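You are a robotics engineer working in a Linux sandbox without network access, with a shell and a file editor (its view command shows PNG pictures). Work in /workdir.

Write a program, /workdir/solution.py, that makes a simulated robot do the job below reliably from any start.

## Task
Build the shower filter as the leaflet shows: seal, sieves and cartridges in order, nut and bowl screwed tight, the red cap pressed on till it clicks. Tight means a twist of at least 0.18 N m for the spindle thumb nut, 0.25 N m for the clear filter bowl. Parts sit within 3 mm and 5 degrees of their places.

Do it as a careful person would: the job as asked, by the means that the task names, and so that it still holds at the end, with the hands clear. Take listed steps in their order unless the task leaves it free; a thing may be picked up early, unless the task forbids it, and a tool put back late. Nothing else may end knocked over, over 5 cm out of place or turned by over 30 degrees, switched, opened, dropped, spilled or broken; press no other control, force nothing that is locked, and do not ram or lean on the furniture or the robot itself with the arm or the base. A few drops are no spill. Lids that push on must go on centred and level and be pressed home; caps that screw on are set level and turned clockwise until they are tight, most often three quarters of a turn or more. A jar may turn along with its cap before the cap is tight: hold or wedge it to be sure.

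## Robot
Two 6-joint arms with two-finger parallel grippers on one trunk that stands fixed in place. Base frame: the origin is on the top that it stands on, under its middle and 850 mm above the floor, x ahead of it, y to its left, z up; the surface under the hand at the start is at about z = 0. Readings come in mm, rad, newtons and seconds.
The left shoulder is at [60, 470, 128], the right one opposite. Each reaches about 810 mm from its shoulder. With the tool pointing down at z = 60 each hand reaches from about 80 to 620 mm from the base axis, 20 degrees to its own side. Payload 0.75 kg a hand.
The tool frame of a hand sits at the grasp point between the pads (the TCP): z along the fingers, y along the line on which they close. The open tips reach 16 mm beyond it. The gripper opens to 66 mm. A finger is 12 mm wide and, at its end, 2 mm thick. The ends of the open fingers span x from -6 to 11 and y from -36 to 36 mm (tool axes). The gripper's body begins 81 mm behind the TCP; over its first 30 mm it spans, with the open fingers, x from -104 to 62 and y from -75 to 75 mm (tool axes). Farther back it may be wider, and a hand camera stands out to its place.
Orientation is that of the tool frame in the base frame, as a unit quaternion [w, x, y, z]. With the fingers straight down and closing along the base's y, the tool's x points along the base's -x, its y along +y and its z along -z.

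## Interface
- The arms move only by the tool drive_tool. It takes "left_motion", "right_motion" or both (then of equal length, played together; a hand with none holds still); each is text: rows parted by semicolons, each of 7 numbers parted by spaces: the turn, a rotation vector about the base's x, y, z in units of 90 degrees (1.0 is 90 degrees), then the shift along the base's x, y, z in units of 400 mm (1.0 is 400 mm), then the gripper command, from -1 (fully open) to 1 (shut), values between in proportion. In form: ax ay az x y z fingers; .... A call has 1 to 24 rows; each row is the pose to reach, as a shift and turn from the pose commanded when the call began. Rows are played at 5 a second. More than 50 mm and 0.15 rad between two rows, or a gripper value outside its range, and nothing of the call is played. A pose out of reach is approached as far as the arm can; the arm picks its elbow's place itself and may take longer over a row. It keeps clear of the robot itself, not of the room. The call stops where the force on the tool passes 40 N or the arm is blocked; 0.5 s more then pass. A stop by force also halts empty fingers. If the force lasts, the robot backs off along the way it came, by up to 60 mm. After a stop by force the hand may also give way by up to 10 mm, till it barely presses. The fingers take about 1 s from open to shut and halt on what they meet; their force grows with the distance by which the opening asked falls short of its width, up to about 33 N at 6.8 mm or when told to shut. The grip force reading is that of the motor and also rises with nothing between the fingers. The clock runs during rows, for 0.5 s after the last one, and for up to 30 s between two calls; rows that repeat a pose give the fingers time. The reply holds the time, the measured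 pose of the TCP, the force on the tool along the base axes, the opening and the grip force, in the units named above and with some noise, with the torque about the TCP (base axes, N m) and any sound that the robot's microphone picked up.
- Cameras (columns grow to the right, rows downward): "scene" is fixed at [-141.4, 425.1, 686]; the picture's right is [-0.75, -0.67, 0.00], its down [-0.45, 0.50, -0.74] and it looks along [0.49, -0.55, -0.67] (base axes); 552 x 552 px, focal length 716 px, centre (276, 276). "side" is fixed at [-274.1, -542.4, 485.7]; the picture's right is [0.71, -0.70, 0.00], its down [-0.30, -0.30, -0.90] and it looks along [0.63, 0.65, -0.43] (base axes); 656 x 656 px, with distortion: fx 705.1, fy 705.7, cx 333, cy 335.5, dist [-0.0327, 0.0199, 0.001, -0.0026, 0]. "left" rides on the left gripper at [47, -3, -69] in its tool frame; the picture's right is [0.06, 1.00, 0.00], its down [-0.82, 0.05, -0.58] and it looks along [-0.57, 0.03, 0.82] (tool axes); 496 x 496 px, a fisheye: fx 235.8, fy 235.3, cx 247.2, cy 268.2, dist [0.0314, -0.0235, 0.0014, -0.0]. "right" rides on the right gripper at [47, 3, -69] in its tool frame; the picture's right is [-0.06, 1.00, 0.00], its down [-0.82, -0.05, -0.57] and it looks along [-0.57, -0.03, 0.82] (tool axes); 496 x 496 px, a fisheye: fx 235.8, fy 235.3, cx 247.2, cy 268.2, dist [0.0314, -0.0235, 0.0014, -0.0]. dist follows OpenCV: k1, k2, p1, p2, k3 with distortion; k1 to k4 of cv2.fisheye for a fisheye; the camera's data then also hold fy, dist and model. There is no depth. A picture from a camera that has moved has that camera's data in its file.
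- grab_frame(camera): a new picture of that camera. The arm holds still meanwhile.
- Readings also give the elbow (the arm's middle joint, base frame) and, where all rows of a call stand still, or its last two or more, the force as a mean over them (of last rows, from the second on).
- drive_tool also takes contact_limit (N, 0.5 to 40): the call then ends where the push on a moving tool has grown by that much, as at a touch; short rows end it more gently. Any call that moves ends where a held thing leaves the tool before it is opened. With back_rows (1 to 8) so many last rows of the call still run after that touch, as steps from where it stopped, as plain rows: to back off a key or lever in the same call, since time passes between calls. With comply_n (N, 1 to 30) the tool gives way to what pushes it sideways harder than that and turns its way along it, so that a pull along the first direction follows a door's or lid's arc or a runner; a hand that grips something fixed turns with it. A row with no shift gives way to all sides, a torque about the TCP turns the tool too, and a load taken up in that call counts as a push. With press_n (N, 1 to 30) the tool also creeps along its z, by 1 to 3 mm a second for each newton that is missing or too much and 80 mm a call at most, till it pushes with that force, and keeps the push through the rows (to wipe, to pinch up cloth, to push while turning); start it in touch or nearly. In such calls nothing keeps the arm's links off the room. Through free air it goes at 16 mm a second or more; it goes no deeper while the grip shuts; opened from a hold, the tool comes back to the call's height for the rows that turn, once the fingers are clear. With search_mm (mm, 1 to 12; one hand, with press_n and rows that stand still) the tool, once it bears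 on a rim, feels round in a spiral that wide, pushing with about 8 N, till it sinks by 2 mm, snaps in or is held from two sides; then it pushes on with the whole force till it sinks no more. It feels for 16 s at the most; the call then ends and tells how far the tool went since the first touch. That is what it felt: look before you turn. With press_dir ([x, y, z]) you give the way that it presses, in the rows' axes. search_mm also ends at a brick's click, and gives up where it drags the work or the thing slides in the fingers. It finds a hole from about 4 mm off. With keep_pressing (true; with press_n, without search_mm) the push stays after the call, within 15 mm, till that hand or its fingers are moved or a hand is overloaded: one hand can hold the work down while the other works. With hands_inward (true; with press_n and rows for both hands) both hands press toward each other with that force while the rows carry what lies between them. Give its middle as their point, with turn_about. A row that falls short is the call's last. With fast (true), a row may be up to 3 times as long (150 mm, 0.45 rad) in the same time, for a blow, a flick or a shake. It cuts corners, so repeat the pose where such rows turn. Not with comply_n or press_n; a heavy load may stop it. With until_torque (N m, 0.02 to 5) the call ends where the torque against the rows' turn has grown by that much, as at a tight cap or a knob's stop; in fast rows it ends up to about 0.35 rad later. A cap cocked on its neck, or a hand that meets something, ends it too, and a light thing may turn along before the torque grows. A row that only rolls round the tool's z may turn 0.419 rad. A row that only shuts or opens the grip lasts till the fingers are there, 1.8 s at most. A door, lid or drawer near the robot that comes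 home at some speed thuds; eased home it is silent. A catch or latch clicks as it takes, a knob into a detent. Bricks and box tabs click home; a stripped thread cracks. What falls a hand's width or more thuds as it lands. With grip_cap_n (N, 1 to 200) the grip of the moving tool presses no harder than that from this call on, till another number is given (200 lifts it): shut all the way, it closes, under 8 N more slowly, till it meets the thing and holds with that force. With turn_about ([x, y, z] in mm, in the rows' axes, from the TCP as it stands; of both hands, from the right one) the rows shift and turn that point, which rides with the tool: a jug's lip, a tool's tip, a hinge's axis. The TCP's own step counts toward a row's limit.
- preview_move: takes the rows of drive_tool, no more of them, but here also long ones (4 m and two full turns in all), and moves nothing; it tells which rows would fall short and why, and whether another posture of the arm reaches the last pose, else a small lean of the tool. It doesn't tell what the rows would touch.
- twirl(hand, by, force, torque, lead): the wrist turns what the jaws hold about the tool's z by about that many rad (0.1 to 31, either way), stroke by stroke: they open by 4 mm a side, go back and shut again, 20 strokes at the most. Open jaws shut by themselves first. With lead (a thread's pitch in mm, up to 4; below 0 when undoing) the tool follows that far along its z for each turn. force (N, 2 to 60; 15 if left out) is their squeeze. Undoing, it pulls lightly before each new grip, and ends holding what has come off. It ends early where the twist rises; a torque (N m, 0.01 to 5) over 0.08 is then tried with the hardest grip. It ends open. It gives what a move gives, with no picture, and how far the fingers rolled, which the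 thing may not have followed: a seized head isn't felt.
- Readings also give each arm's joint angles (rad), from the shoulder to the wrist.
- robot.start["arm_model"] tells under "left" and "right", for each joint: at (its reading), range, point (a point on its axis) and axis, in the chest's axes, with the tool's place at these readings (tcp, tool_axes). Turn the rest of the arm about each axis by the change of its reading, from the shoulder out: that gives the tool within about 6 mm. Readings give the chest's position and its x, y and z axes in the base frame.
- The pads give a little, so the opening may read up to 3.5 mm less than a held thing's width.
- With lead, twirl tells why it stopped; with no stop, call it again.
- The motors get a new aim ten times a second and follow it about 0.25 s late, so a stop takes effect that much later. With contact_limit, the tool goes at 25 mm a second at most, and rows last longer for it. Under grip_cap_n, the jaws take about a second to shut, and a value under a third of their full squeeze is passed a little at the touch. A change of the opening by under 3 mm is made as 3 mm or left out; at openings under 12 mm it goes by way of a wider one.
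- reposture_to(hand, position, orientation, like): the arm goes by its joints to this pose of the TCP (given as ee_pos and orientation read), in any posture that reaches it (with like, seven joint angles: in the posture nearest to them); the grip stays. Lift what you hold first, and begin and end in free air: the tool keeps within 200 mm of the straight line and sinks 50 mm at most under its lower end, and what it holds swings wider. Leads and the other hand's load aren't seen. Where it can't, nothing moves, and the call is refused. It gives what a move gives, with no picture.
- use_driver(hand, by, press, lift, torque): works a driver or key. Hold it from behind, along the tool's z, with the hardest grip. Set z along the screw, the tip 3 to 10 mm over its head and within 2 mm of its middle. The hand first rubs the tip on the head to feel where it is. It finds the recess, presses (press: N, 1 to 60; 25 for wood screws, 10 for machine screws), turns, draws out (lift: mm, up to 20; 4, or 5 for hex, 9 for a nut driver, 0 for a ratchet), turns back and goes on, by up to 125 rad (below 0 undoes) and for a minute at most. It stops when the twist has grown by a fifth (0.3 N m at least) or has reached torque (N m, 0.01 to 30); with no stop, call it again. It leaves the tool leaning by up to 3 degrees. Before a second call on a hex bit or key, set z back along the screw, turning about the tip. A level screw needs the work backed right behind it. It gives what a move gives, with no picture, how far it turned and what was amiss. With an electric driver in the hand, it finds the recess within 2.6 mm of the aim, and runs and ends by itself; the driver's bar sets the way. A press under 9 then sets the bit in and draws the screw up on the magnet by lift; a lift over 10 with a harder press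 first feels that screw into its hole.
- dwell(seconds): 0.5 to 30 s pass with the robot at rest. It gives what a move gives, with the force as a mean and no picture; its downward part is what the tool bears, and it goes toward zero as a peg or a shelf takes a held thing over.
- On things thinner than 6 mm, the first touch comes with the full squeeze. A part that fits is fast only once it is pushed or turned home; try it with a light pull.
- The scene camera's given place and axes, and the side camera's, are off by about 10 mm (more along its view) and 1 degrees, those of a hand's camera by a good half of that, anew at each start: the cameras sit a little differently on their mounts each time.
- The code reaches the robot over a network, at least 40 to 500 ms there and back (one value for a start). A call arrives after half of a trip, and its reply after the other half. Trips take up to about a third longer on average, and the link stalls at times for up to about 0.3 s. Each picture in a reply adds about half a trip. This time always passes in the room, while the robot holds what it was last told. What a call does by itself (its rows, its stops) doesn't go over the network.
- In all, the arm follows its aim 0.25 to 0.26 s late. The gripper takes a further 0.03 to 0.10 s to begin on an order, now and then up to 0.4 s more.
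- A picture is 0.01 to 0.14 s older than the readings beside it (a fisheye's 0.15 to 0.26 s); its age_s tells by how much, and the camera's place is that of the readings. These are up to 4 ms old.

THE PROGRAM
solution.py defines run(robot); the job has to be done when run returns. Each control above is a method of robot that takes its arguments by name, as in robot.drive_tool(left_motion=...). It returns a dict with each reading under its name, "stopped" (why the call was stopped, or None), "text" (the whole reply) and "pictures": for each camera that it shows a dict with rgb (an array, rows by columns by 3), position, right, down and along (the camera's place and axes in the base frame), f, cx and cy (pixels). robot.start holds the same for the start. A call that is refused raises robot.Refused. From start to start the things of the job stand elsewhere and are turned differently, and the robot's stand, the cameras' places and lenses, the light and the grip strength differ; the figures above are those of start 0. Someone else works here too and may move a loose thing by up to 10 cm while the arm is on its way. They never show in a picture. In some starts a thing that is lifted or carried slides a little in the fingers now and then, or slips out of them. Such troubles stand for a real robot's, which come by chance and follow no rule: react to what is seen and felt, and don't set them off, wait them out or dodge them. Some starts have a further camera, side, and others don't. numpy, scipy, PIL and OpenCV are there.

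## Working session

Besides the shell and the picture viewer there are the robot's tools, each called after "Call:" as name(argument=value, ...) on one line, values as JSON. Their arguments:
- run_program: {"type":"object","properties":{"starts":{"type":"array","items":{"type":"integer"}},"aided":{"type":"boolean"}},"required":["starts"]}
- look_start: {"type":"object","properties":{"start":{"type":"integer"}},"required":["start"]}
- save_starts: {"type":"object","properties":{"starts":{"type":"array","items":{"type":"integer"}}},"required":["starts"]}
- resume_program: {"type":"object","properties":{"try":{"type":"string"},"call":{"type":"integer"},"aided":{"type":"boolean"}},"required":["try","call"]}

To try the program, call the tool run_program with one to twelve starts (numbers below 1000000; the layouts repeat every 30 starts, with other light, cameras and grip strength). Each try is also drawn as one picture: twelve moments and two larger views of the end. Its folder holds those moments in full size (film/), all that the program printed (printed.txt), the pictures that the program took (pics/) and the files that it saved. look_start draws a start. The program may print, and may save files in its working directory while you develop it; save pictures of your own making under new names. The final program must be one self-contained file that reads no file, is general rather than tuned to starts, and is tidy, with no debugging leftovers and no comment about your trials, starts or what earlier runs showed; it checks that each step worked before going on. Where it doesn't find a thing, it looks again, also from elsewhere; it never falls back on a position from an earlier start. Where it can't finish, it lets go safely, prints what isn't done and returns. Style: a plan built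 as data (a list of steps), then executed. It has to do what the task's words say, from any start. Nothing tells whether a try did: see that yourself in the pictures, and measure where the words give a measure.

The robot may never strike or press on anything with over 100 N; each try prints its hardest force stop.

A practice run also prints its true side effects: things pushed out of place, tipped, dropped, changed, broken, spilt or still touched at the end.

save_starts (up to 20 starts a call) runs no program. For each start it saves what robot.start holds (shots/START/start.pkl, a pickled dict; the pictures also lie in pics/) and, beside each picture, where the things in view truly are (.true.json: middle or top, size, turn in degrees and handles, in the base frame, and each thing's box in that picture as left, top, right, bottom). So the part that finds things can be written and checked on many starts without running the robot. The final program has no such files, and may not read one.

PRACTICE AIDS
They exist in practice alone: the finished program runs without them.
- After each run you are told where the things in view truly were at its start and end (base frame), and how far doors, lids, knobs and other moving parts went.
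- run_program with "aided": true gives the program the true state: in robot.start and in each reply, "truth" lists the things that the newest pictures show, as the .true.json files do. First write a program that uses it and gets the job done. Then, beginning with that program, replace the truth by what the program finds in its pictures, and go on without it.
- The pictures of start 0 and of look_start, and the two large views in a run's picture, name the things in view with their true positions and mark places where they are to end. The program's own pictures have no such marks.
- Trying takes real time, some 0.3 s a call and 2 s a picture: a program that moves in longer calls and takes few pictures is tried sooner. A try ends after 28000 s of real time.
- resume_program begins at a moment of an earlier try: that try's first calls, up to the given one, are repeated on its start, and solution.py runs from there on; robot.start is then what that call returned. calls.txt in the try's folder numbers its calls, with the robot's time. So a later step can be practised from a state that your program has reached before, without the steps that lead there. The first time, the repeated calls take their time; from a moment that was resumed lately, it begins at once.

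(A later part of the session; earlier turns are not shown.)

Call:
run_program(starts=[0,9,10], aided=true)

```text
start 0: the program ran to its end; ended at 1449 s after 875 calls; force stops 2, the hardest at 46 N; side effects: none; picture: runs/035_start0/film.png
truly, at the start (base frame, mm): filter head middle [321.0, -82.0, 71.0], turned -84.0 degrees; seal ring middle [255.0, -291.0, 14.0], turned -91.0 degrees; sieve disc middle [331.0, 195.0, 8.0], turned -92.0 degrees; sieve disc middle [330.0, 135.0, 8.0], turned -92.0 degrees; white floss cartridge middle [257.0, 106.0, 15.0], turned -92.0 degrees; black carbon cartridge middle [260.0, 228.0, 15.0], turned -92.0 degrees; orange bead cartridge middle [259.0, 167.0, 15.0], turned -92.0 degrees; spindle thumb nut middle [252.0, -201.0, 11.0], turned -91.0 degrees; clear filter bowl middle [323.0, -207.0, 69.0], turned -91.0 degrees; red vent cap middle [330.0, -293.0, 12.0], turned -91.0 degrees; filter parts tray middle [291.0, -247.0, 6.0], turned -91.0 degrees; shower filter leaflet middle [550.0, -50.0, 133.0], turned -90.0 degrees; cartridge tray middle [294.0, 166.0, 6.0], turned -92.0 degrees
truly, at the end (base frame, mm): filter head middle [316.0, -83.0, 71.0], turned -89.0 degrees; seal ring middle [256.0, -296.0, 14.0], turned -85.0 degrees; sieve disc middle [316.0, -83.0, 122.0], turned -120.0 degrees; sieve disc middle [317.0, -83.0, 48.0], turned -92.0 degrees; white floss cartridge middle [316.0, -83.0, 63.0], turned -67.0 degrees; black carbon cartridge middle [316.0, -83.0, 85.0], turned -60.0 degrees; orange bead cartridge middle [316.0, -83.0, 107.0], turned -126.0 degrees; spindle thumb nut middle [316.0, -83.0, 133.0], turned -94.0 degrees; clear filter bowl middle [316.0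, -83.0, 100.0], turned 78.0 degrees; red vent cap middle [316.0, -83.0, 164.0], turned -66.0 degrees; filter parts tray middle [302.0, -241.0, 6.0], turned -90.0 degrees; cartridge tray middle [293.0, 166.0, 6.0], turned -92.0 degrees
lay the seal on the head: stopped in row 7 (right hand): the force on the tool passed its limit at 46 N (the readings are from after the stop); the commanded pose is now the measured one
lay the seal on the head: stopped in row 12 (right hand): the force on the tool passed its limit at 40 N (the readings are from after the stop); the commanded pose is now the measured one
The filter is built.

start 9: the program ran to its end; ended at 1767 s after 1132 calls; force stops 1, the hardest at 41 N; side effects: none; picture: runs/035_start9/film.png
truly, at the start (base frame, mm): filter head middle [201.0, -33.0, 71.0], turned -108.0 degrees; seal ring middle [165.0, -255.0, 14.0], turned -90.0 degrees; sieve disc middle [233.0, 245.0, 8.0], turned -93.0 degrees; sieve disc middle [230.0, 185.0, 8.0], turned -93.0 degrees; white floss cartridge middle [157.0, 157.0, 15.0], turned -93.0 degrees; black carbon cartridge middle [163.0, 279.0, 15.0], turned -93.0 degrees; orange bead cartridge middle [160.0, 218.0, 15.0], turned -93.0 degrees; spindle thumb nut middle [160.0, -165.0, 11.0], turned -90.0 degrees; clear filter bowl middle [232.0, -170.0, 69.0], turned -90.0 degrees; red vent cap middle [240.0, -255.0, 12.0], turned -90.0 degrees; shower filter leaflet middle [450.0, 0.0, 133.0], turned -90.0 degrees; filter parts tray middle [200.0, -210.0, 6.0], turned -90.0 degrees; cartridge tray middle [195.0, 217.0, 6.0], turned -93.0 degrees
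truly, at the end (base frame, mm): filter head middle [199.0, -34.0, 71.0], turned -112.0 degrees; seal ring middle [168.0, -261.0, 14.0], turned -106.0 degrees; sieve disc middle [199.0, -34.0, 122.0], turned -122.0 degrees; sieve disc middle [199.0, -34.0, 48.0], turned -102.0 degrees; white floss cartridge middle [199.0, -34.0, 63.0], turned -64.0 degrees; black carbon cartridge middle [199.0, -35.0, 85.0], turned -76.0 degrees; orange bead cartridge middle [199.0, -34.0, 107.0], turned -57.0 degrees; spindle thumb nut middle [199.0, -34.0, 133.0], turned -78.0 degrees; clear filter bowl middle [199.0, -34.0, 100.0], turned 58.0 degrees; red vent cap middle [241.0, -252.0, 12.0], turned -93.0 degrees; cartridge tray middle [195.0, 217.0, 6.0], turned -93.0 degrees; filter parts tray middle [203.0, -205.0, 6.0], turned -93.0 degrees; shower filter leaflet middle [450.0, 0.0, 133.0], turned -90.0 degrees
lay the seal on the head: stopped in row 12 (right hand): the force on the tool passed its limit at 41 N (the readings are from after the stop); the commanded pose is now the measured one
lay the seal on the head: the right hand fell short
lay the seal on the head: the right hand fell short
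stack the lower sieve: stopped in row 3 (left hand): the held thing left the tool; the commanded pose is now the measured one
stack the lower sieve: stopped in row 5 (left hand): the held thing left the tool; the commanded pose is now the measured one
set the red cap on the bowl: the red cap does not show clearly
set the red cap on the bowl: the red cap does not show clearly
set the red cap on the bowl: the red cap does not show clearly
set the red cap on the bowl: the red cap does not show clearly
set the red cap on the bowl: the red cap does not show clearly
set the red cap on the bowl: the red cap does not show clearly
Not done: set the red cap on the bowl; press the red cap till it clicks

start 10: the program ran to its end; ended at 1289 s after 782 calls; force stops 0; side effects: none; picture: runs/035_start10/film.png
truly, at the start (base frame, mm): filter head middle [273.0, -73.0, 71.0], turned -103.0 degrees; seal ring middle [265.0, -305.0, 14.0], turned -90.0 degrees; sieve disc middle [337.0, 190.0, 8.0], turned -90.0 degrees; sieve disc middle [337.0, 130.0, 8.0], turned -90.0 degrees; white floss cartridge middle [265.0, 99.0, 15.0], turned -90.0 degrees; black carbon cartridge middle [265.0, 221.0, 15.0], turned -90.0 degrees; orange bead cartridge middle [265.0, 160.0, 15.0], turned -90.0 degrees; spindle thumb nut middle [260.0, -215.0, 11.0], turned -90.0 degrees; clear filter bowl middle [332.0, -220.0, 69.0], turned -90.0 degrees; red vent cap middle [340.0, -305.0, 12.0], turned -90.0 degrees; cartridge tray middle [300.0, 160.0, 6.0], turned -90.0 degrees; shower filter leaflet middle [550.0, -50.0, 133.0], turned -90.0 degrees; filter parts tray middle [300.0, -260.0, 6.0], turned -90.0 degrees
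truly, at the end (base frame, mm): filter head middle [269.0, -67.0, 71.0], turned -109.0 degrees; seal ring middle [270.0, -67.0, 33.0], turned -45.0 degrees; sieve disc middle [270.0, -67.0, 48.0], turned -120.0 degrees; sieve disc middle [269.0, -68.0, 122.0], turned -117.0 degrees; white floss cartridge middle [269.0, -67.0, 63.0], turned -69.0 degrees; black carbon cartridge middle [269.0, -67.0, 85.0], turned -63.0 degrees; orange bead cartridge middle [270.0, -67.0, 107.0], turned -145.0 degrees; spindle thumb nut middle [269.0, -67.0, 133.0], turned -87.0 degrees; clear filter bowl middle [269.0, -67.0, 100.0], turned 77.0 degrees; red vent cap middle [269.0, -67.0, 164.0], turned -54.0 degrees; filter parts tray middle [300.0, -260.0, 6.0], turned -90.0 degrees; cartridge tray middle [299.0, 159.0, 6.0], turned -90.0 degrees
The filter is built.
```

```bash
cd /workdir; for s in 0 9; do echo == $s; awk '/STEP stack the lower/{exit} {print}' runs/035_start$s/out.txt | grep -v '   find' | cut -c1-220; done; grep -h "sits" runs/035_start10/out.txt
```

```text
== 0
STEP survey the table 0
trays [[ 290.1  166.4    1.5]
 [ 289.4 -245.5    1.6]] [170, 186, 188, 98, 177, 131, 161, 185, 126, 172, 119, 174]
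   head [319.  -79.2  -0. ] moved [ 0.5  1.3 -0. ] 0.66
places {'filter head': array([319. , -79.2,   0. ]), 'seal ring': array([ 254.2, -290.2,   11. ]), 'thumb nut': array([ 250.7, -198.9,    0. ]), 'red cap': array([ 329.3, -290.8,    4. ]), 'lower sieve': array([328.4, 13
CHECKPOINT cal 46
STEP lay the seal on the head 0
  close up seal ring [ 253.4 -288.5   11. ] [-0.7  0.5  0. ] 0.62
  57 r down [0.5 0.3 0.8] F [0.2 1.3 2.5] M [-7. -1. -7.] w 15.7 0.0  
  59 r shut [0.7 0.6 1. ] F [ 0.2 -0.3 -0.1] M [12.  6.  0.] w 4.3 4.6  
   in hand [10.6 25.3 14.9] change [ 1.7  0.3 -3.7] [ 0.  -0.8 -0. ] 0.85 4.3
   in hand [10.7 25.2 14.8] change [ 0.1 -0.  -0.1] [-0.1 -0.2  0.1] 0.64 4.3
   head [319.  -79.7  -0.3] moved [-0.1 -0.5 -0.3] 0.63
   in hand [10.4 25.4 15.4] change [-0.3  0.2  0.6] [ 0.2  0.  -0.2] 0.72 4.3
   head [318.8 -79.9  -0. ] moved [-0.1 -0.2 -0. ] 0.64
  off [ 0.7  0.2 -1.1] tilt [-0.1  0.1 57.3]
  76 r z 126 [-0.1  0.6  0.3] F [0.  0.2 2.8] M [-10.   3. -11.] w 4.3 4.8  
  77 r z 104 [-1.  -0.1  1.6] F [-0.4  1.3  1.9] M [-9.  0. -7.] w 4.3 4.6  
  78 r z 82 [-0.8  0.7 -0.2] F [0.8 0.7 2. ] M [-11.   6.  -9.] w 4.3 5.1  
  79 r z 60 [0.3 1.2 4.7] F [-1.7 -0.3  7.2] M [-52.   6.  -7.] w 4.3 4.7  
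STOPPED 87 stopped in row 7 (right hand): the force on the tool passed its limit at 46 N (the readings are from after the stop); the commanded pose is now the me
MISHAP stopped in row 7 (right hand): the force on the tool passed its limit at 46 N (the readings are from after the stop); the commanded pose is now the measured one
STEP lay the seal on the head 1
   head [318.9 -79.3   0.4] moved [0.  0.5 0.4] 0.57
  sits seal ring [-1.9 -1.7  1.6] [ 1.6  2.2 57.2] 0.43 [np.float64(0.15), np.float64(0.23)]
   truth filter head [321.0, -82.0, 71.0] [0.0, 142.0] yaw -84.0 tilt 0 
   truth seal ring [254.0, -299.0, 14.0] [11.0, 16.0] yaw -87.0 tilt 0 
  close up seal ring [ 253.2 -296.9   11. ] [-0.1 -0.7  0. ] 0.56
  123 r down [ 0.  -0.2 -0.3] F [0.7 0.8 1.6] M [-9.  3. -3.] w 15.1 0.1  
  125 r shut [ 1.8 -0.2  1.1] F [-1.7  0.1  0. ] M [6. 0. 7.] w 3.2 11.2  
   in hand [11.2 25.1 15.1] change [ 1.5  0.1 -3.2] [ 0.1 -0.8 -0.1] 0.86 3.2
   in hand [10.9 25.2 15.7] change [-0.3  0.1  0.7] [ 0.4  0.2 -0.4] 0.68 3.2
   head [319.  -79.8  -0.3] moved [ 0.1 -0.5 -0.3] 0.66
   in hand [10.7 25.2 16. ] change [-0.1  0.   0.3] [-0.   0.1  0. ] 0.74 3.2
   head [318.9 -79.8  -0.1] moved [-0.   0.1 -0.1] 0.61
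  off [ 0.1  0.  -1.5] tilt [-0.   0.2 57.3]
  144 r z 126 [-0.9  0.7  0. ] F [-0.5  1.   1.8] M [-6.  4. -4.] w 3.2 11.3  
  145 r z 104 [-0.7  0.5  0. ] F [-0.1  1.1  2.5] M [-8.  1. -9.] w 3.2 10.7  
  146 r z 82 [-0.4  0.3  0.6] F [-1.   0.7  2.1] M [-9.  3. -9.] w 3.2 11.5  
  147 r z 60 [0.4 0.9 3.7] F [-1.9  0.7  6.1] M [-55.  -2. -24.] w 3.2 11.0  
STOPPED 155 stopped in row 12 (right hand): the force on the tool passed its limit at 40 N (the readings are from after the stop); the commanded pose is now the m
MISHAP stopped in row 12 (right hand): the force on the tool passed its limit at 40 N (the readings are from after the stop); the commanded pose is now the measured one
STEP lay the seal on the head 2
   head [319.  -79.4   0.3] moved [0.1 0.3 0.3] 0.56
  sits seal ring [-0.  -0.6  0.4] [-0.  -0.9 57.3] 0.43 [np.float64(0.23), np.float64(0.23)]
   truth filter head [321.0, -81.0, 71.0] [0.0, 142.0] yaw -84.0 tilt 0 
   truth seal ring [256.0, -296.0, 14.0] [11.0, 16.0] yaw -85.0 tilt 0 
CHECKPOINT s2 177
== 9
STEP survey the table 0
trays [[ 194.1  216.     1.5]
 [ 200.1 -209.2    1.6]] [157, 121, 167, 119, 157, 148, 231, 191, 129, 162, 112, 159]
   head [201.4 -32.9   0.5] moved [0.  0.1 0.5] 0.63
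places {'filter head': array([201.4, -32.9,   0. ]), 'bowl': array([ 232.1, -169.4,    4. ]), 'red cap': array([425.2,  26.3,   0. ]), 'seal ring': array([ 165.2, -254.1,   11. ]), 'thumb nut': array([ 160. , -162.6,    
CHECKPOINT cal 46
STEP lay the seal on the head 0
  close up seal ring [ 166.  -252.9   11. ] [0.  0.1 0. ] 0.63
  57 r down [ 0.5 -0.3 -0.4] F [ 2.2 -0.1  3.3] M [-7. 14.  6.] w 15.7 0.1  
  59 r shut [ 0.  -0.5 -0.4] F [-1.8  0.7  0.5] M [  8. -13.  -9.] w 4.2 8.1  
   in hand [ 9.1 25.3 14.1] change [ 1.8  0.3 -4.1] [-0.2 -1.7  0.2] 0.85 4.2
   in hand [ 9.1 25.1 13.6] change [-0.  -0.2 -0.4] [ 0.1 -0.1 -0.1] 0.65 4.2
   head [200.4 -32.5   0. ] moved [-1.   0.4  0. ] 0.52
   in hand [ 8.9 25.4 14.3] change [-0.3  0.3  0.7] [ 0.1 -0.2 -0.1] 0.68 4.2
   head [200.6 -32.9  -0.2] moved [ 0.2 -0.4 -0.2] 0.54
  off [ 0.4  0.6 -1.4] tilt [ 0.2 -0.1 57.3]
  77 r z 126 [0.2 0.3 1.2] F [-0.4  0.9  2.4] M [ -9.   0. -10.] w 4.2 7.9  
  78 r z 104 [-0.7 -0.5 -0. ] F [0.  1.  2.8] M [ -8.  -4. -10.] w 4.2 8.4  
  79 r z 82 [-0.1  0.   0.5] F [-0.3  1.5  1.9] M [ -7.  -4. -10.] w 4.2 8.3  
  80 r z 60 [-0.2  0.9  2. ] F [-1.5  1.8  5.2] M [-49. -17. -22.] w 4.2 8.2  
STOPPED 90 stopped in row 12 (right hand): the force on the tool passed its limit at 41 N (the readings are from after the stop); the commanded pose is now the m
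MISHAP stopped in row 12 (right hand): the force on the tool passed its limit at 41 N (the readings are from after the stop); the commanded pose is now the measured one
STEP lay the seal on the head 1
MISHAP the right hand fell short
STEP lay the seal on the head 2
MISHAP the right hand fell short
STEP lay the seal on the head 3
   head [201.4 -33.3   0.3] moved [ 0.7 -0.4  0.3] 0.54
  sits seal ring [-0.3 -0.3  0.5] [ 0.5 -0.8 57.3] 0.43 [np.float64(0.17), np.float64(0.29)]
   truth filter head [201.0, -33.0, 71.0] [0.0, 142.0] yaw -108.0 tilt 0 
   truth seal ring [168.0, -261.0, 14.0] [11.0, 16.0] yaw -106.0 tilt 0 
CHECKPOINT s2 124
  sits seal ring [0.  0.1 1.3] [-0.8  0.3 57.3] 0.82 [np.float64(0.43), np.float64(0.21)]
  sits lower sieve [-0.1 -0.1  1.6] [ 0.9  0.3 57.3] 0.82 [np.float64(0.9), np.float64(0.83)]
  sits white cartridge [0.6 0.4 1.6] [-2.1 -0.6 57.3] 0.78 [np.float64(0.84), np.float64(0.56)]
  sits black cartridge [ 0.5 -0.3  1.4] [-1.6  1.3 57.3] 0.69 [np.float64(0.98), np.float64(0.98)]
  sits orange cartridge [-0.2 -0.1  1.3] [-0.2 -0.1 57.3] 0.81 [np.float64(0.85), np.float64(0.43)]
  sits upper sieve [0.1 0.1 0.9] [ 0.3  0.1 57.3] 0.75 [np.float64(0.96), np.float64(0.99)]
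  sits thumb nut [-0.1 -0.3  0.9] [ 0.6  1.8 57.3] 0.73 [np.float64(0.3), np.float64(0.58)]
  sits thumb nut [-0.6 -0.1  1.2] [ 1.1  0.5 57.3] 0.7 [np.float64(0.33), np.float64(0.56)]
  sits bowl [-0.5  0.2  0.9] [ 0.3 -0.2 57.3] 0.76 [np.float64(0.06), np.float64(0.08)]
  sits bowl [-0.   0.1  0.9] [ 0.  -0.2 57.3] 0.79 [np.float64(0.07), np.float64(0.2)]
  sits red cap [-0.2 -0.3  1.4] [ 0.2 -0.4 57.3] 0.83 [np.float64(0.83), np.float64(0.8)]
  sits red cap [-0.  -0.5  1.5] [-0.3  0.4 57.3] 0.92 [np.float64(0.87), np.float64(0.8)]
```

```bash
cd /workdir; awk '/STEP stack the lower/{p=1} /STEP stack the white/{exit} p{print}' runs/035_start9/out.txt | cut -c1-200 | head -90; awk '/STEP set the red cap/{p=1} p{print}' runs/035_start9/out.txt | cut -c1-200 | head -12
```

```text
STEP stack the lower sieve 0
   find white cartridge 0.64 [156.8 156.8   4. ] 6
   find lower sieve 0.78 [231.2 182.8   0. ] 2
  close up lower sieve [230.3 184.3   4. ] [-0.9  1.5  4. ] 0.81
  135 l down [ 0.6 -0.5 -0.1] F [-0.5 -0.9  3.7] M [17.  6. -3.] w 47.9 0.0  
  137 l shut [ 0.6 -0.7 -0. ] F [-0.5  0.1  0.1] M [ 0. -2.  2.] w 34.7 9.9  
STOPPED 139 stopped in row 3 (left hand): the held thing left the tool; the commanded pose is now the measured one
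MISHAP stopped in row 3 (left hand): the held thing left the tool; the commanded pose is now the measured one
STEP stack the lower sieve 1
   head [201.6 -33.2   0. ] moved [0.2 0.1 0. ] 0.43
  sits lower sieve [ 0.3 -1.6 -5. ] [ 1.9 -1.7 57.2] 0.4 [np.float64(0.57), np.float64(0.32)]
   truth filter head [201.0, -33.0, 71.0] [0.0, 142.0] yaw -108.0 tilt 0 
   truth sieve disc [233.0, 245.0, 8.0] [4.0, 12.0] yaw -93.0 tilt 0 
   truth sieve disc [228.0, 185.0, 8.0] [4.0, 12.0] yaw -91.0 tilt 0 
   find white cartridge 0.64 [156.6 156.8   4. ] 6
   find lower sieve 0.79 [229.  182.8   0. ] 2
  close up lower sieve [228.1 184.3   4. ] [-0.8  1.4  4. ] 0.81
  164 l down [ 0.8 -0.2  0.1] F [ 1.1 -0.6  3.1] M [11. 11.  3.] w 47.9 0.0  
  166 l shut [ 0.9 -0.2  0.2] F [0.1 0.  0.2] M [-2.  1. -1.] w 34.4 9.5  
   in hand [ 8.9 -0.1 17. ] change [-0.5 -0.1 -0.5] [ 0.5 -0.1 -0.3] 0.93 34.2
STOPPED 172 stopped in row 5 (left hand): the held thing left the tool; the commanded pose is now the measured one
MISHAP stopped in row 5 (left hand): the held thing left the tool; the commanded pose is now the measured one
STEP stack the lower sieve 2
   head [201.6 -33.   -0.2] moved [ 0.   0.2 -0.2] 0.43
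  sits lower sieve [-0.3 -1.5 -4.4] [ 1.4 -1.9 57.3] 0.41 [np.float64(0.57), np.float64(0.33)]
   truth filter head [201.0, -33.0, 71.0] [0.0, 142.0] yaw -108.0 tilt 0 
   truth sieve disc [233.0, 245.0, 8.0] [4.0, 12.0] yaw -93.0 tilt 0 
   truth sieve disc [227.0, 185.0, 8.0] [4.0, 12.0] yaw -88.0 tilt 0 
   find white cartridge 0.58 [156.6 156.8   4. ] 6
   find lower sieve 0.78 [227.7 182.6   0. ] 2
  close up lower sieve [226.7 184.1   4. ] [-1.   1.6  4. ] 0.82
  197 l down [-0.  -0.2  0.3] F [ 1.2 -0.4  3.1] M [16.  7. -5.] w 47.9 0.1  
  199 l shut [ 0.4 -0.6  0.6] F [-0.1  0.7  1.1] M [-11.  -6.   5.] w 32.8 9.5  
   in hand [ 7.7 -0.1 18.6] change [-2.  -0.1  0.7] [ 0.2 -0.1 -0.1] 0.92 32.8
   in hand [ 7.9 -0.2 18.3] change [ 0.2 -0.1 -0.3] [-0.2  0.1  0.2] 0.87 32.8
   head [201.3 -33.2   0. ] moved [-0.3 -0.2  0. ] 0.49
   in hand [ 7.5 -0.2 19.1] change [-0.4 -0.   0.7] [ 0.4  0.2 -0.3] 0.73 32.8
   head [201.2 -32.9  -0.4] moved [-0.2  0.3 -0.4] 0.51
  off [ 0.4 -1.  -2.1] tilt [-0.   0.1 57.3]
   in hand [ 7.8 -0.2 18.5] change [ 0.3 -0.  -0.6] [-0.4  0.1  0.3] 0.77 32.8
   head [201.3 -33.2  -0.2] moved [ 0.1 -0.3 -0.2] 0.55
  off [-0.1  1.5 -0.9] tilt [ 0.1 -0.7 57.3]
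   in hand [ 7.7 -0.3 18.9] change [-0.2 -0.   0.4] [ 0.1 -0.1 -0.1] 0.76 32.8
   head [201.3 -33.1  -0.1] moved [-0.   0.1 -0.1] 0.56
  off [-0.1  0.2 -1.6] tilt [ 0.1 -0.1 57.3]
  231 l depth 1 [-0.2 -0.2  1.1] F [ 0.  -1.7  1.2] M [15.  1. -1.] w 32.8 10.0  
  232 l depth 4 [0.  0.  3.3] F [ 0.3 -0.5  1.4] M [19.  8.  0.] w 32.8 9.8  
  233 l depth 7 [-0.7 -0.1  4.4] F [-0.2 -1.1  2.2] M [12.  1.  2.] w 32.8 9.9  
  234 l z 117 [0.3 0.1 4.5] F [-0.1 -0.9  1.9] M [ 5.  2. -1.] w 32.8 9.9  
  235 l z 95 [ 0.5 -0.3  2.9] F [ 0.  -0.3  2. ] M [14.  7.  2.] w 32.8 10.6  
  236 l z 73 [ 0.2 -0.3  1.4] F [ 0.3 -0.7  2. ] M [18.  2.  0.] w 32.8 10.4  
  237 l z 51 [ 0.3 -0.3  1.2] F [ 0.  -0.8  2.7] M [17.  0. -3.] w 32.8 9.9  
   head [201.6 -33.    0.6] moved [0.3 0.1 0.6] 0.55
  sits lower sieve [ 0.7 -0.7  0.9] [-0.8  1.  57.3] 0.76 [np.float64(0.43), np.float64(0.69)]
   truth filter head [201.0, -33.0, 71.0] [0.0, 142.0] yaw -108.0 tilt 0 
   truth sieve disc [233.0, 245.0, 8.0] [4.0, 12.0] yaw -93.0 tilt 0 
   truth sieve disc [202.0, -34.0, 48.0] [44.0, 52.0] yaw -98.0 tilt 0 
CHECKPOINT s3 246
STEP set the red cap on the bowl 0
   find red cap 0.44 [377.1  39.    0. ] 5
   find red cap 0.0 None 1
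   find red cap 0.51 [419.8  39.9   0. ] 3
   find red cap 0.48 [378.   36.5   0. ] 5
   find red cap 0.0 None 1
   find red cap 0.59 [416.5  40.8   4. ] 3
   find red cap 0.46 [378.7  35.5   0. ] 5
   find red cap 0.0 None 1
   find red cap 0.59 [419.9  40.1   0. ] 3
   find red cap 0.5 [377.4  37.1   4. ] 5
   find red cap 0.35 [427.4 -35.9   4. ] 6
```

```bash
cd /workdir && ls && wc -l src/*.py && cat mk && cat src/a_geom.py src/b_view.py
```

```text
__pycache__
dev
mk
pics
runs
shots
solution.py
src
start0
v
  131 src/a_geom.py
  253 src/b_view.py
  164 src/c_arm.py
  137 src/d_shape.py
  180 src/e_scene.py
  281 src/f_cell.py
  292 src/g_job.py
 1438 total
#!/bin/bash
cd /workdir; cat src/*.py dev/dbg.py "$@" > solution.py; python3 -m py_compile solution.py
"""Builds the shower filter: seal, sieves and cartridges, thumb nut, bowl, vent cap.

Lengths are in mm and angles in rad unless a name says otherwise.
"""
from dataclasses import dataclass, replace

import cv2
import numpy as np
from scipy.spatial.transform import Rotation

UP = np.array([0.0, 0.0, 1.0])
HANDS = ("left", "right")


class Mishap(Exception):
    """Something went amiss that another attempt may put right."""


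# ---------------------------------------------------------------- geometry

def vec(*values):
    return np.array(values, float)


def norm(v):
    return np.linalg.norm(v, axis=-1)


def unit(v):
    return v / (norm(v)[..., None] + 1e-12)


def turn(rotvec):
    return cv2.Rodrigues(np.asarray(rotvec, float))[0]


def turn_between(R0, R1):
    return Rotation.from_matrix(R1 @ R0.T).as_rotvec()


def wrap(angle):
    return (angle + np.pi) % (2 * np.pi) - np.pi


def flat(angle):
    """Level unit vectors with these headings."""
    return np.stack([np.cos(angle), np.sin(angle), 0 * angle], -1)


def at_height(place, z):
    return vec(place[0], place[1], z)


def attitude(heading, lean=0.0, roll=0.0):
    """Tool axes: fingers down, leaned toward the heading, rolled about themselves."""
    down = np.diag([-1.0, 1.0, -1.0])
    return turn(UP * heading) @ turn([0, -lean, 0]) @ down @ turn(UP * roll)


class Chain:
    """Kinematics of one arm in the base frame."""

    USED = [0, 1, 3, 4, 5, 6]

    def __init__(self, start, hand):
        model = start["arm_model"][hand]
        origin, axes = np.array(start["chest position"]), np.array(start["chest axes"])
        self.zero = np.array(model["at"])[self.USED]
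        self.limits = np.array(model["range"])[self.USED]
        self.points = origin + np.array(model["point"])[self.USED] @ axes
        self.axes = unit(np.array(model["axis"])[self.USED] @ axes)
        self.tcp = origin + np.array(model["tcp"]) @ axes
        self.tool = Rotation.from_matrix((np.array(model["tool_axes"]) @ axes).T).as_matrix()

    def frames(self, q):
        """Tool place and axes, and each joint's axis and a point on it."""
        R, shift, axes, points = np.eye(3), np.zeros(3), [], []
        for axis, point, angle in zip(self.axes, self.points, q - self.zero):
            axes.append(R @ axis)
            points.append(R @ point + shift)
            R = R @ turn(axis * angle)
            shift = points[-1] - R @ point
        return R @ self.tcp + shift, R @ self.tool, np.array(axes), np.array(points)

    def pose(self, q):
        return self.frames(q)[:2]

    def jacobian(self, q):
        p, _, axes, points = self.frames(q)
        return np.vstack([np.cross(axes, p - points).T, axes.T])

    def solve(self, p, R, q):
        """Joint angles near q for this pose, or None where it is out of reach."""
        q, scale = np.array(q, float), vec(1, 1, 1, 200, 200, 200)
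        for _ in range(40):
            p0, R0 = self.pose(q)
            miss = np.r_[p - p0, turn_between(R0, R)] * scale
            if norm(miss) < 0.01:
                inside = (q > self.limits[:, 0] + 0.06) & (q < self.limits[:, 1] - 0.06)
                return q if inside.all() and q[2] > 0.42 else None
            J = self.jacobian(q) * scale[:, None]
            step = np.linalg.solve(J.T @ J + np.eye(6), J.T @ miss)
            q += step * min(1.0, 0.4 / np.abs(step).max())
        return None


class RealChain(Chain):
    """The arm as it really is at given readings, with the errors that calibration finds."""

    SPREAD = vec(0.015, 0.01, 0.01, 0.05, 0.05, 0.05,      # joint zeros
                 *[0.007] * 6,                             # joint gains
                 3, 3, 3, 0.008, 0.008,                    # shift and tilt of the foot
                 1, 1, 1, 0.005, 0.005, 0.005)             # shift and twist of the camera mount

    def __init__(self, start, hand):
        super().__init__(start, hand)
        self.errors = np.zeros(len(self.SPREAD))

    def frames(self, q):
        zeros, gains, shift, tilt, _ = np.split(self.errors, [6, 12, 15, 17])
        p, R, axes, points = super().frames(q + zeros + gains * (q - self.zero))
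        B = turn([*tilt, 0])
        shift = shift + points[0] - B @ points[0]
        return B @ p + shift, B @ R, axes @ B.T, points @ B.T + shift

    def error_slopes(self, q):
        """How each error shifts the camera's mount and turns it about the TCP."""
        p, R, _, points = self.frames(q)
        J, level, none = self.jacobian(q), np.eye(3)[:2], np.zeros((3, 3))
        tilt = np.vstack([np.cross(level, p - points[0]).T, level.T])
        return np.hstack([J, J * (q - self.zero), np.eye(6)[:, :3], tilt, np.block([[R, none], [none, R]])])


# ---------------------------------------------------------------- pictures

class View:
    """A hand camera's picture, with the joint readings and the best known camera pose."""

    def __init__(self, picture, arm, q):
        self.arm, self.q, self.opening = arm, q, arm.opening
        self.raw = picture["rgb"]
        self.rgb = cv2.GaussianBlur(self.raw.astype(np.float32), (0, 0), 0.7)
        self.focal = vec(picture["f"], picture.get("fy", picture["f"]))
        self.centre = vec(picture["cx"], picture["cy"])
        self.dist = np.array(picture["dist"], float)[:4]
        self.slack, self.fingers, self.facing = np.zeros(6), None, None
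        self.update()

    def update(self):
        """Work out the true poses of tool and camera from the arm's calibration."""
        tcp, R = self.arm.real.pose(self.q)
        self.tcp, self.tool = tcp + self.slack[:3], turn(self.slack[3:]) @ R
        shift, twist = np.split(self.arm.real.errors[-6:], 2)
        mount = self.tool @ turn(twist)
        self.eye, self.axes = self.tcp + mount @ (self.arm.eye + shift), mount @ self.arm.eye_axes

    def bend(self, angle):
        return angle * np.polyval(np.r_[self.dist[::-1], 1.0], angle * angle)

    def pixels(self, points):
        d = (points - self.eye) @ self.axes
        r = np.hypot(d[..., 0], d[..., 1]) + 1e-9
        angle = np.minimum(np.arctan2(r, d[..., 2]), 1.5)
        return d[..., :2] * (self.bend(angle) / r)[..., None] * self.focal + self.centre

    def rays(self, uv):
        """Directions in the camera's own axes."""
        d = (uv - self.centre) / self.focal
        angles = np.linspace(0, 1.5, 600)
        angle = np.interp(norm(d), self.bend(angles), angles)[..., None]
        return np.concatenate([unit(d) * np.sin(angle), np.cos(angle)], -1)

    def sample(self, uv, image=None):
        xy = uv.reshape(-1, uv.shape[-2], 2).astype(np.float32)
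        image = self.rgb if image is None else image
        out = cv2.remap(image, xy[..., 0], xy[..., 1], cv2.INTER_LINEAR)
        return out.reshape(uv.shape[:-1] + image.shape[2:])

    def in_field(self, uv):
        inside = ((uv > 4) & (uv < np.array(self.raw.shape[1::-1]) - 5)).all(-1)
        return inside & (norm((uv - self.centre) / self.focal) < 1.08)

    def shows(self, uv):
        """Whether these pixels lie in the picture, clear of the fingers in front of them."""
        if self.fingers is None:
            outlines = [self.finger(sign) for sign in (1, -1)]
            if self.facing:
                outlines.append(self.facing.finger(np.sign((self.eye - self.facing.tcp) @ self.facing.tool[:, 1])))
            self.fingers = np.zeros(self.raw.shape[:2], np.float32)
            for outline in outlines:
                cv2.fillPoly(self.fingers, [np.round(self.pixels(outline)).astype(np.int32)], 1.0)
            self.fingers = cv2.dilate(self.fingers, np.ones((5, 5)))
        return self.in_field(uv) & (self.sample(uv, self.fingers) < 0.5)

    def finger(self, sign):
        """Points around one finger of the camera's hand."""
        corners = (np.vstack([FINGER, FINGER_BACK]) + vec(0, self.opening / 2, 0)) * vec(1, sign, 1)
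        return self.tcp + np.vstack(np.linspace(corners, np.roll(corners, -1, 0), 8, axis=1)) @ self.tool.T

    def across(self, points, tangents):
        """Pixels of contour points and their normals, on the tangents' right side."""
        uv = self.pixels(points)
        t = unit(self.pixels(points + 0.05 * tangents) - uv)
        return uv, np.stack([-t[..., 1], t[..., 0]], -1)

    def edges(self, points, tangents, reach, rate):
        """Find a contour's edges within reach pixels; rate(left, right) scores colour pairs."""
        uv, normal = self.across(points, tangents)
        steps = np.arange(-reach - 1.0, reach + 1.01, 0.5)
        colours = self.sample(uv[:, None] + steps[:, None] * normal[:, None])
        score = rate(colours[:, :-4], colours[:, 4:])
        rows, best = np.arange(len(uv)), np.clip(score.argmax(1), 1, score.shape[1] - 2)
        a, b, c = (score[rows, best + k] for k in (-1, 0, 1))
        shift = steps[best + 2] + 0.25 * (a - c) / np.minimum(a - 2 * b + c, -1e-6)
        shift = np.where((b >= a) & (b >= c), shift, 0.0)
        uv = uv + normal * shift[:, None]
        along = np.stack([normal[:, 1], -normal[:, 0]], -1)
        planes = unit(np.cross(self.rays(uv), self.rays(uv + along)))
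        sides = self.sample(uv[:, None] + vec(-2.5, 2.5)[:, None] * normal[:, None])
        return planes, np.where((b >= a) & (b >= c) & self.in_field(uv), b, 0.0), sides

    def misses(self, points, planes):
        """Pixels by which points miss their edges, and the slopes of that per mm."""
        d = points - self.eye
        slopes = planes @ self.axes.T * (self.focal[0] / norm(d))[:, None]
        miss = (slopes * d).sum(1)
        return miss, slopes - d * (miss / norm(d) ** 2)[:, None]


def warmth(rgb):
    return rgb[..., 0] - rgb[..., 1]


def cauchy(miss, scale):
    return 1.0 / (1.0 + (miss / scale) ** 2)


# ---------------------------------------------------------------- calibration

FINGER = vec([16.6, 18.5, -23.2], [8.75, 0.5, 16.7], [-0.9, 0.0, 15.7], [-19.6, 5.45, -32.2])
FINGER_BACK = vec([-30, 10, -65], [0, 60, -65], [22, 40, -55])
TRAY_HALF, TRAY_RIM, TRAY_FLOOR = vec(95, 80), 12.0, 4.0


def finger_outline(opening):
    """Points and tangents of both fingers' outlines in tool axes, the finger on their left."""
    corners = FINGER + vec(0, opening / 2, 0)
    shares = (np.linspace(0, 0.93, 12), np.linspace(0.2, 0.8, 5), np.linspace(0.06, 1, 14))
    spans = np.diff(corners, axis=0)
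    points = np.vstack([c + s[:, None] * d for c, d, s in zip(corners, spans, shares)])
    tangents = np.vstack([np.tile(unit(d), (len(s), 1)) for d, s in zip(spans, shares)])
    mirror = vec(1, -1, 1)
    return np.vstack([points, points * mirror]), np.vstack([tangents, -tangents * mirror])


def find_mount(view):
    """Find from the fingers' outlines how the camera really sits on its hand."""
    arm = view.arm
    points, tangents = (a @ view.tool.T for a in finger_outline(view.opening))
    points += view.tcp
    shifts = np.mgrid[-18:19:2, -14:15:2, -21:22:3].reshape(3, -1).T.astype(float)
    normal = view.across(points, tangents)[1]
    uv = view.pixels(points - (shifts @ view.tool.T)[:, None])
    grey = view.rgb.mean(2) + 5
    contrast = view.sample(uv + 3 * normal, grey) / np.maximum(view.sample(uv - 3 * normal, grey), 1)
    change = np.r_[shifts[np.clip(contrast - 1, -0.2, 1).sum(1).argmax()], 0, 0, 0]
    eye, axes, prior = arm.eye, arm.eye_axes, np.diag(vec(5, 5, 5, 0.008, 0.008, 0.008) ** -2.0)
    for reach in (6, 4, 3, 2, 2, 0):
        arm.eye, arm.eye_axes = eye + change[:3], turn(change[3:]) @ axes
        view.update()
        if reach:
            planes, score, _ = view.edges(points, tangents, reach, lambda a, b: (b - a).mean(-1))
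            miss, slopes = view.misses(points, planes)
            miss += 0.2
            weight = (score > 12) * cauchy(miss, reach / 5) / 0.4 ** 2
            J = -np.hstack([slopes @ view.tool, np.cross(points - view.eye, slopes) @ view.tool])
            change -= np.linalg.solve(J.T * weight @ J + prior, J.T @ (weight * miss) + prior @ change)
    return np.mean((score > 12) & (np.abs(miss) < 0.7))


def tray_outline(tray, eye):
    """Points and tangents of a tray's outline as seen from eye, the tray on their left."""
    points, tangents = [], []
    for k in range(4):
        out = flat(tray[2] + k * np.pi / 2)
        along, reach = np.cross(UP, out), TRAY_HALF[1 - k % 2] - 12
        side = at_height(tray, 0) + out * TRAY_HALF[k % 2]
        z = 4.5 if (eye - side) @ out > 0 else TRAY_RIM - 0.3
        spots = np.arange(-reach, reach + 0.1, 5.0)[:, None]
        points.append(side + UP * z + along * spots)
        tangents.append(np.tile(along, (len(spots), 1)))
    return np.vstack(points), np.vstack(tangents)


def find_tray(view, side):
    """Place and heading of the teal tray on this side (+1 left, -1 right), or None."""
    cell, corner = 4.0, vec(-50, -600)
    grid = np.stack(np.meshgrid(np.arange(170), np.arange(300), indexing="ij"), -1) * cell + corner
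    uv = view.pixels(np.dstack([grid, np.full(grid.shape[:2], 8.0)]))
    rgb = view.sample(uv)
    teal = np.clip(-warmth(rgb) / (rgb.sum(-1) + 30) * 25, -1, 1) * view.in_field(uv)
    patch = np.stack(np.meshgrid(*[np.arange(-36, 37) * cell] * 2, indexing="ij"), -1)
    best = (0.0, None)
    for heading in np.radians(np.arange(0, 180, 5)):
        local = np.abs(patch @ turn(UP * heading)[:2, :2])
        beyond = (local - TRAY_HALF).max(-1)
        mask = 1.0 * ((beyond < 0) & (beyond > -30)) - 1.0 * ((beyond >= 0) & (beyond < 20))
        score = cv2.filter2D(teal.astype(np.float32), -1, mask / np.abs(mask).sum())
        score[grid[..., 1] * side < 0] = 0
        index = np.unravel_index(score.argmax(), score.shape)
        if score[index] > best[0]:
            best = (score[index], np.r_[grid[index], heading])
    return best[1] if best[0] > 0.4 else None


def tray_edges(view, tray, reach):
    """The tray's edges in a picture: points in the tray's own axes, and edge planes."""
    points, tangents = tray_outline(tray, view.eye)
    planes, score, sides = view.edges(points, tangents, reach, lambda a, b: warmth(b) - warmth(a))
    good = (score > 10) & (warmth(sides[:, 0]) < -4) & (warmth(sides[:, 1]) > 8)
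    return (points[good] - at_height(tray, 0)) @ turn(UP * tray[2]), planes[good]


class Survey:
    """Calibrates both arms against the trays' edges."""

    SLACK = np.diag(np.repeat([0.6, 0.002], 3) ** -2.0)

    def __init__(self, arms, trays):
        self.arms, self.trays, self.views = list(arms), np.array(trays), []

    def tray_terms(self, view):
        """Misses of a picture's tray edges, and their slopes by its pose and the trays' poses."""
        misses, rows = [], []
        for k, (tray, (local, planes)) in enumerate(zip(self.trays, view.tray_edges)):
            arms = local @ turn(UP * tray[2]).T
            miss, slopes = view.misses(arms + at_height(tray, 0), planes)
            by_tray = np.zeros((len(miss), 6))
            by_tray[:, 3 * k:3 * k + 3] = np.c_[slopes[:, :2], np.cross(arms, slopes)[:, 2]]
            by_turn = np.cross(arms + at_height(tray, 0) - view.tcp, slopes)
            misses.append(miss)
            rows.append(np.c_[-slopes, -by_turn, by_tray])
        return np.concatenate(misses), np.vstack(rows)

    def adjust(self):
        """One Gauss-Newton step for the arms' errors, the trays and each picture's own slack."""
        size = len(RealChain.SPREAD)
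        H = np.diag(np.r_[RealChain.SPREAD, RealChain.SPREAD, [100, 100, 1] * 2] ** -2.0)
        b = H @ np.r_[self.arms[0].real.errors, self.arms[1].real.errors, np.zeros(6)]
        own_terms = []
        for view in self.views:
            miss, rows = self.tray_terms(view)
            weight = cauchy(miss, max(view.reach / 6, 0.4)) / max(view.reach / 4, 0.5) ** 2
            own, shared = rows[:, :6], np.zeros((len(miss), len(b)))
            first = size * self.arms.index(view.arm)
            shared[:, first:first + size] = own @ view.arm.real.error_slopes(view.q)
            shared[:, -6:] = rows[:, 6:]
            inverse = np.linalg.inv(own.T * weight @ own + self.SLACK)
            link, pull = shared.T * weight @ own, own.T @ (weight * miss) + self.SLACK @ view.slack
            H += shared.T * weight @ shared - link @ inverse @ link.T
            b += shared.T @ (weight * miss) - link @ inverse @ pull
            own_terms.append((inverse, link, pull))
        step = -np.linalg.solve(H, b)
        for arm, change in zip(self.arms, np.split(step[:-6], 2)):
            arm.real.errors += change
        self.trays += step[-6:].reshape(2, 3)
        for view, (inverse, link, pull) in zip(self.views, own_terms):
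            view.slack = view.slack - inverse @ (pull + link.T @ step)
            view.update()

    def add(self, views, reaches=(6, 3, 2)):
        """Take these pictures in, looking for their edges within ever fewer pixels."""
        self.views += views
        for reach in reaches:
            for view in views:
                view.reach = reach
                view.tray_edges = [tray_edges(view, tray, reach) for tray in self.trays]
            for _ in range(3 if reach > 6 else 1):
                self.adjust()
        self.adjust()

    def agreement(self, view):
        """How many of a picture's tray edges lie where the calibration puts them."""
        return int((np.abs(self.tray_terms(view)[0]) < 0.6).sum())
```

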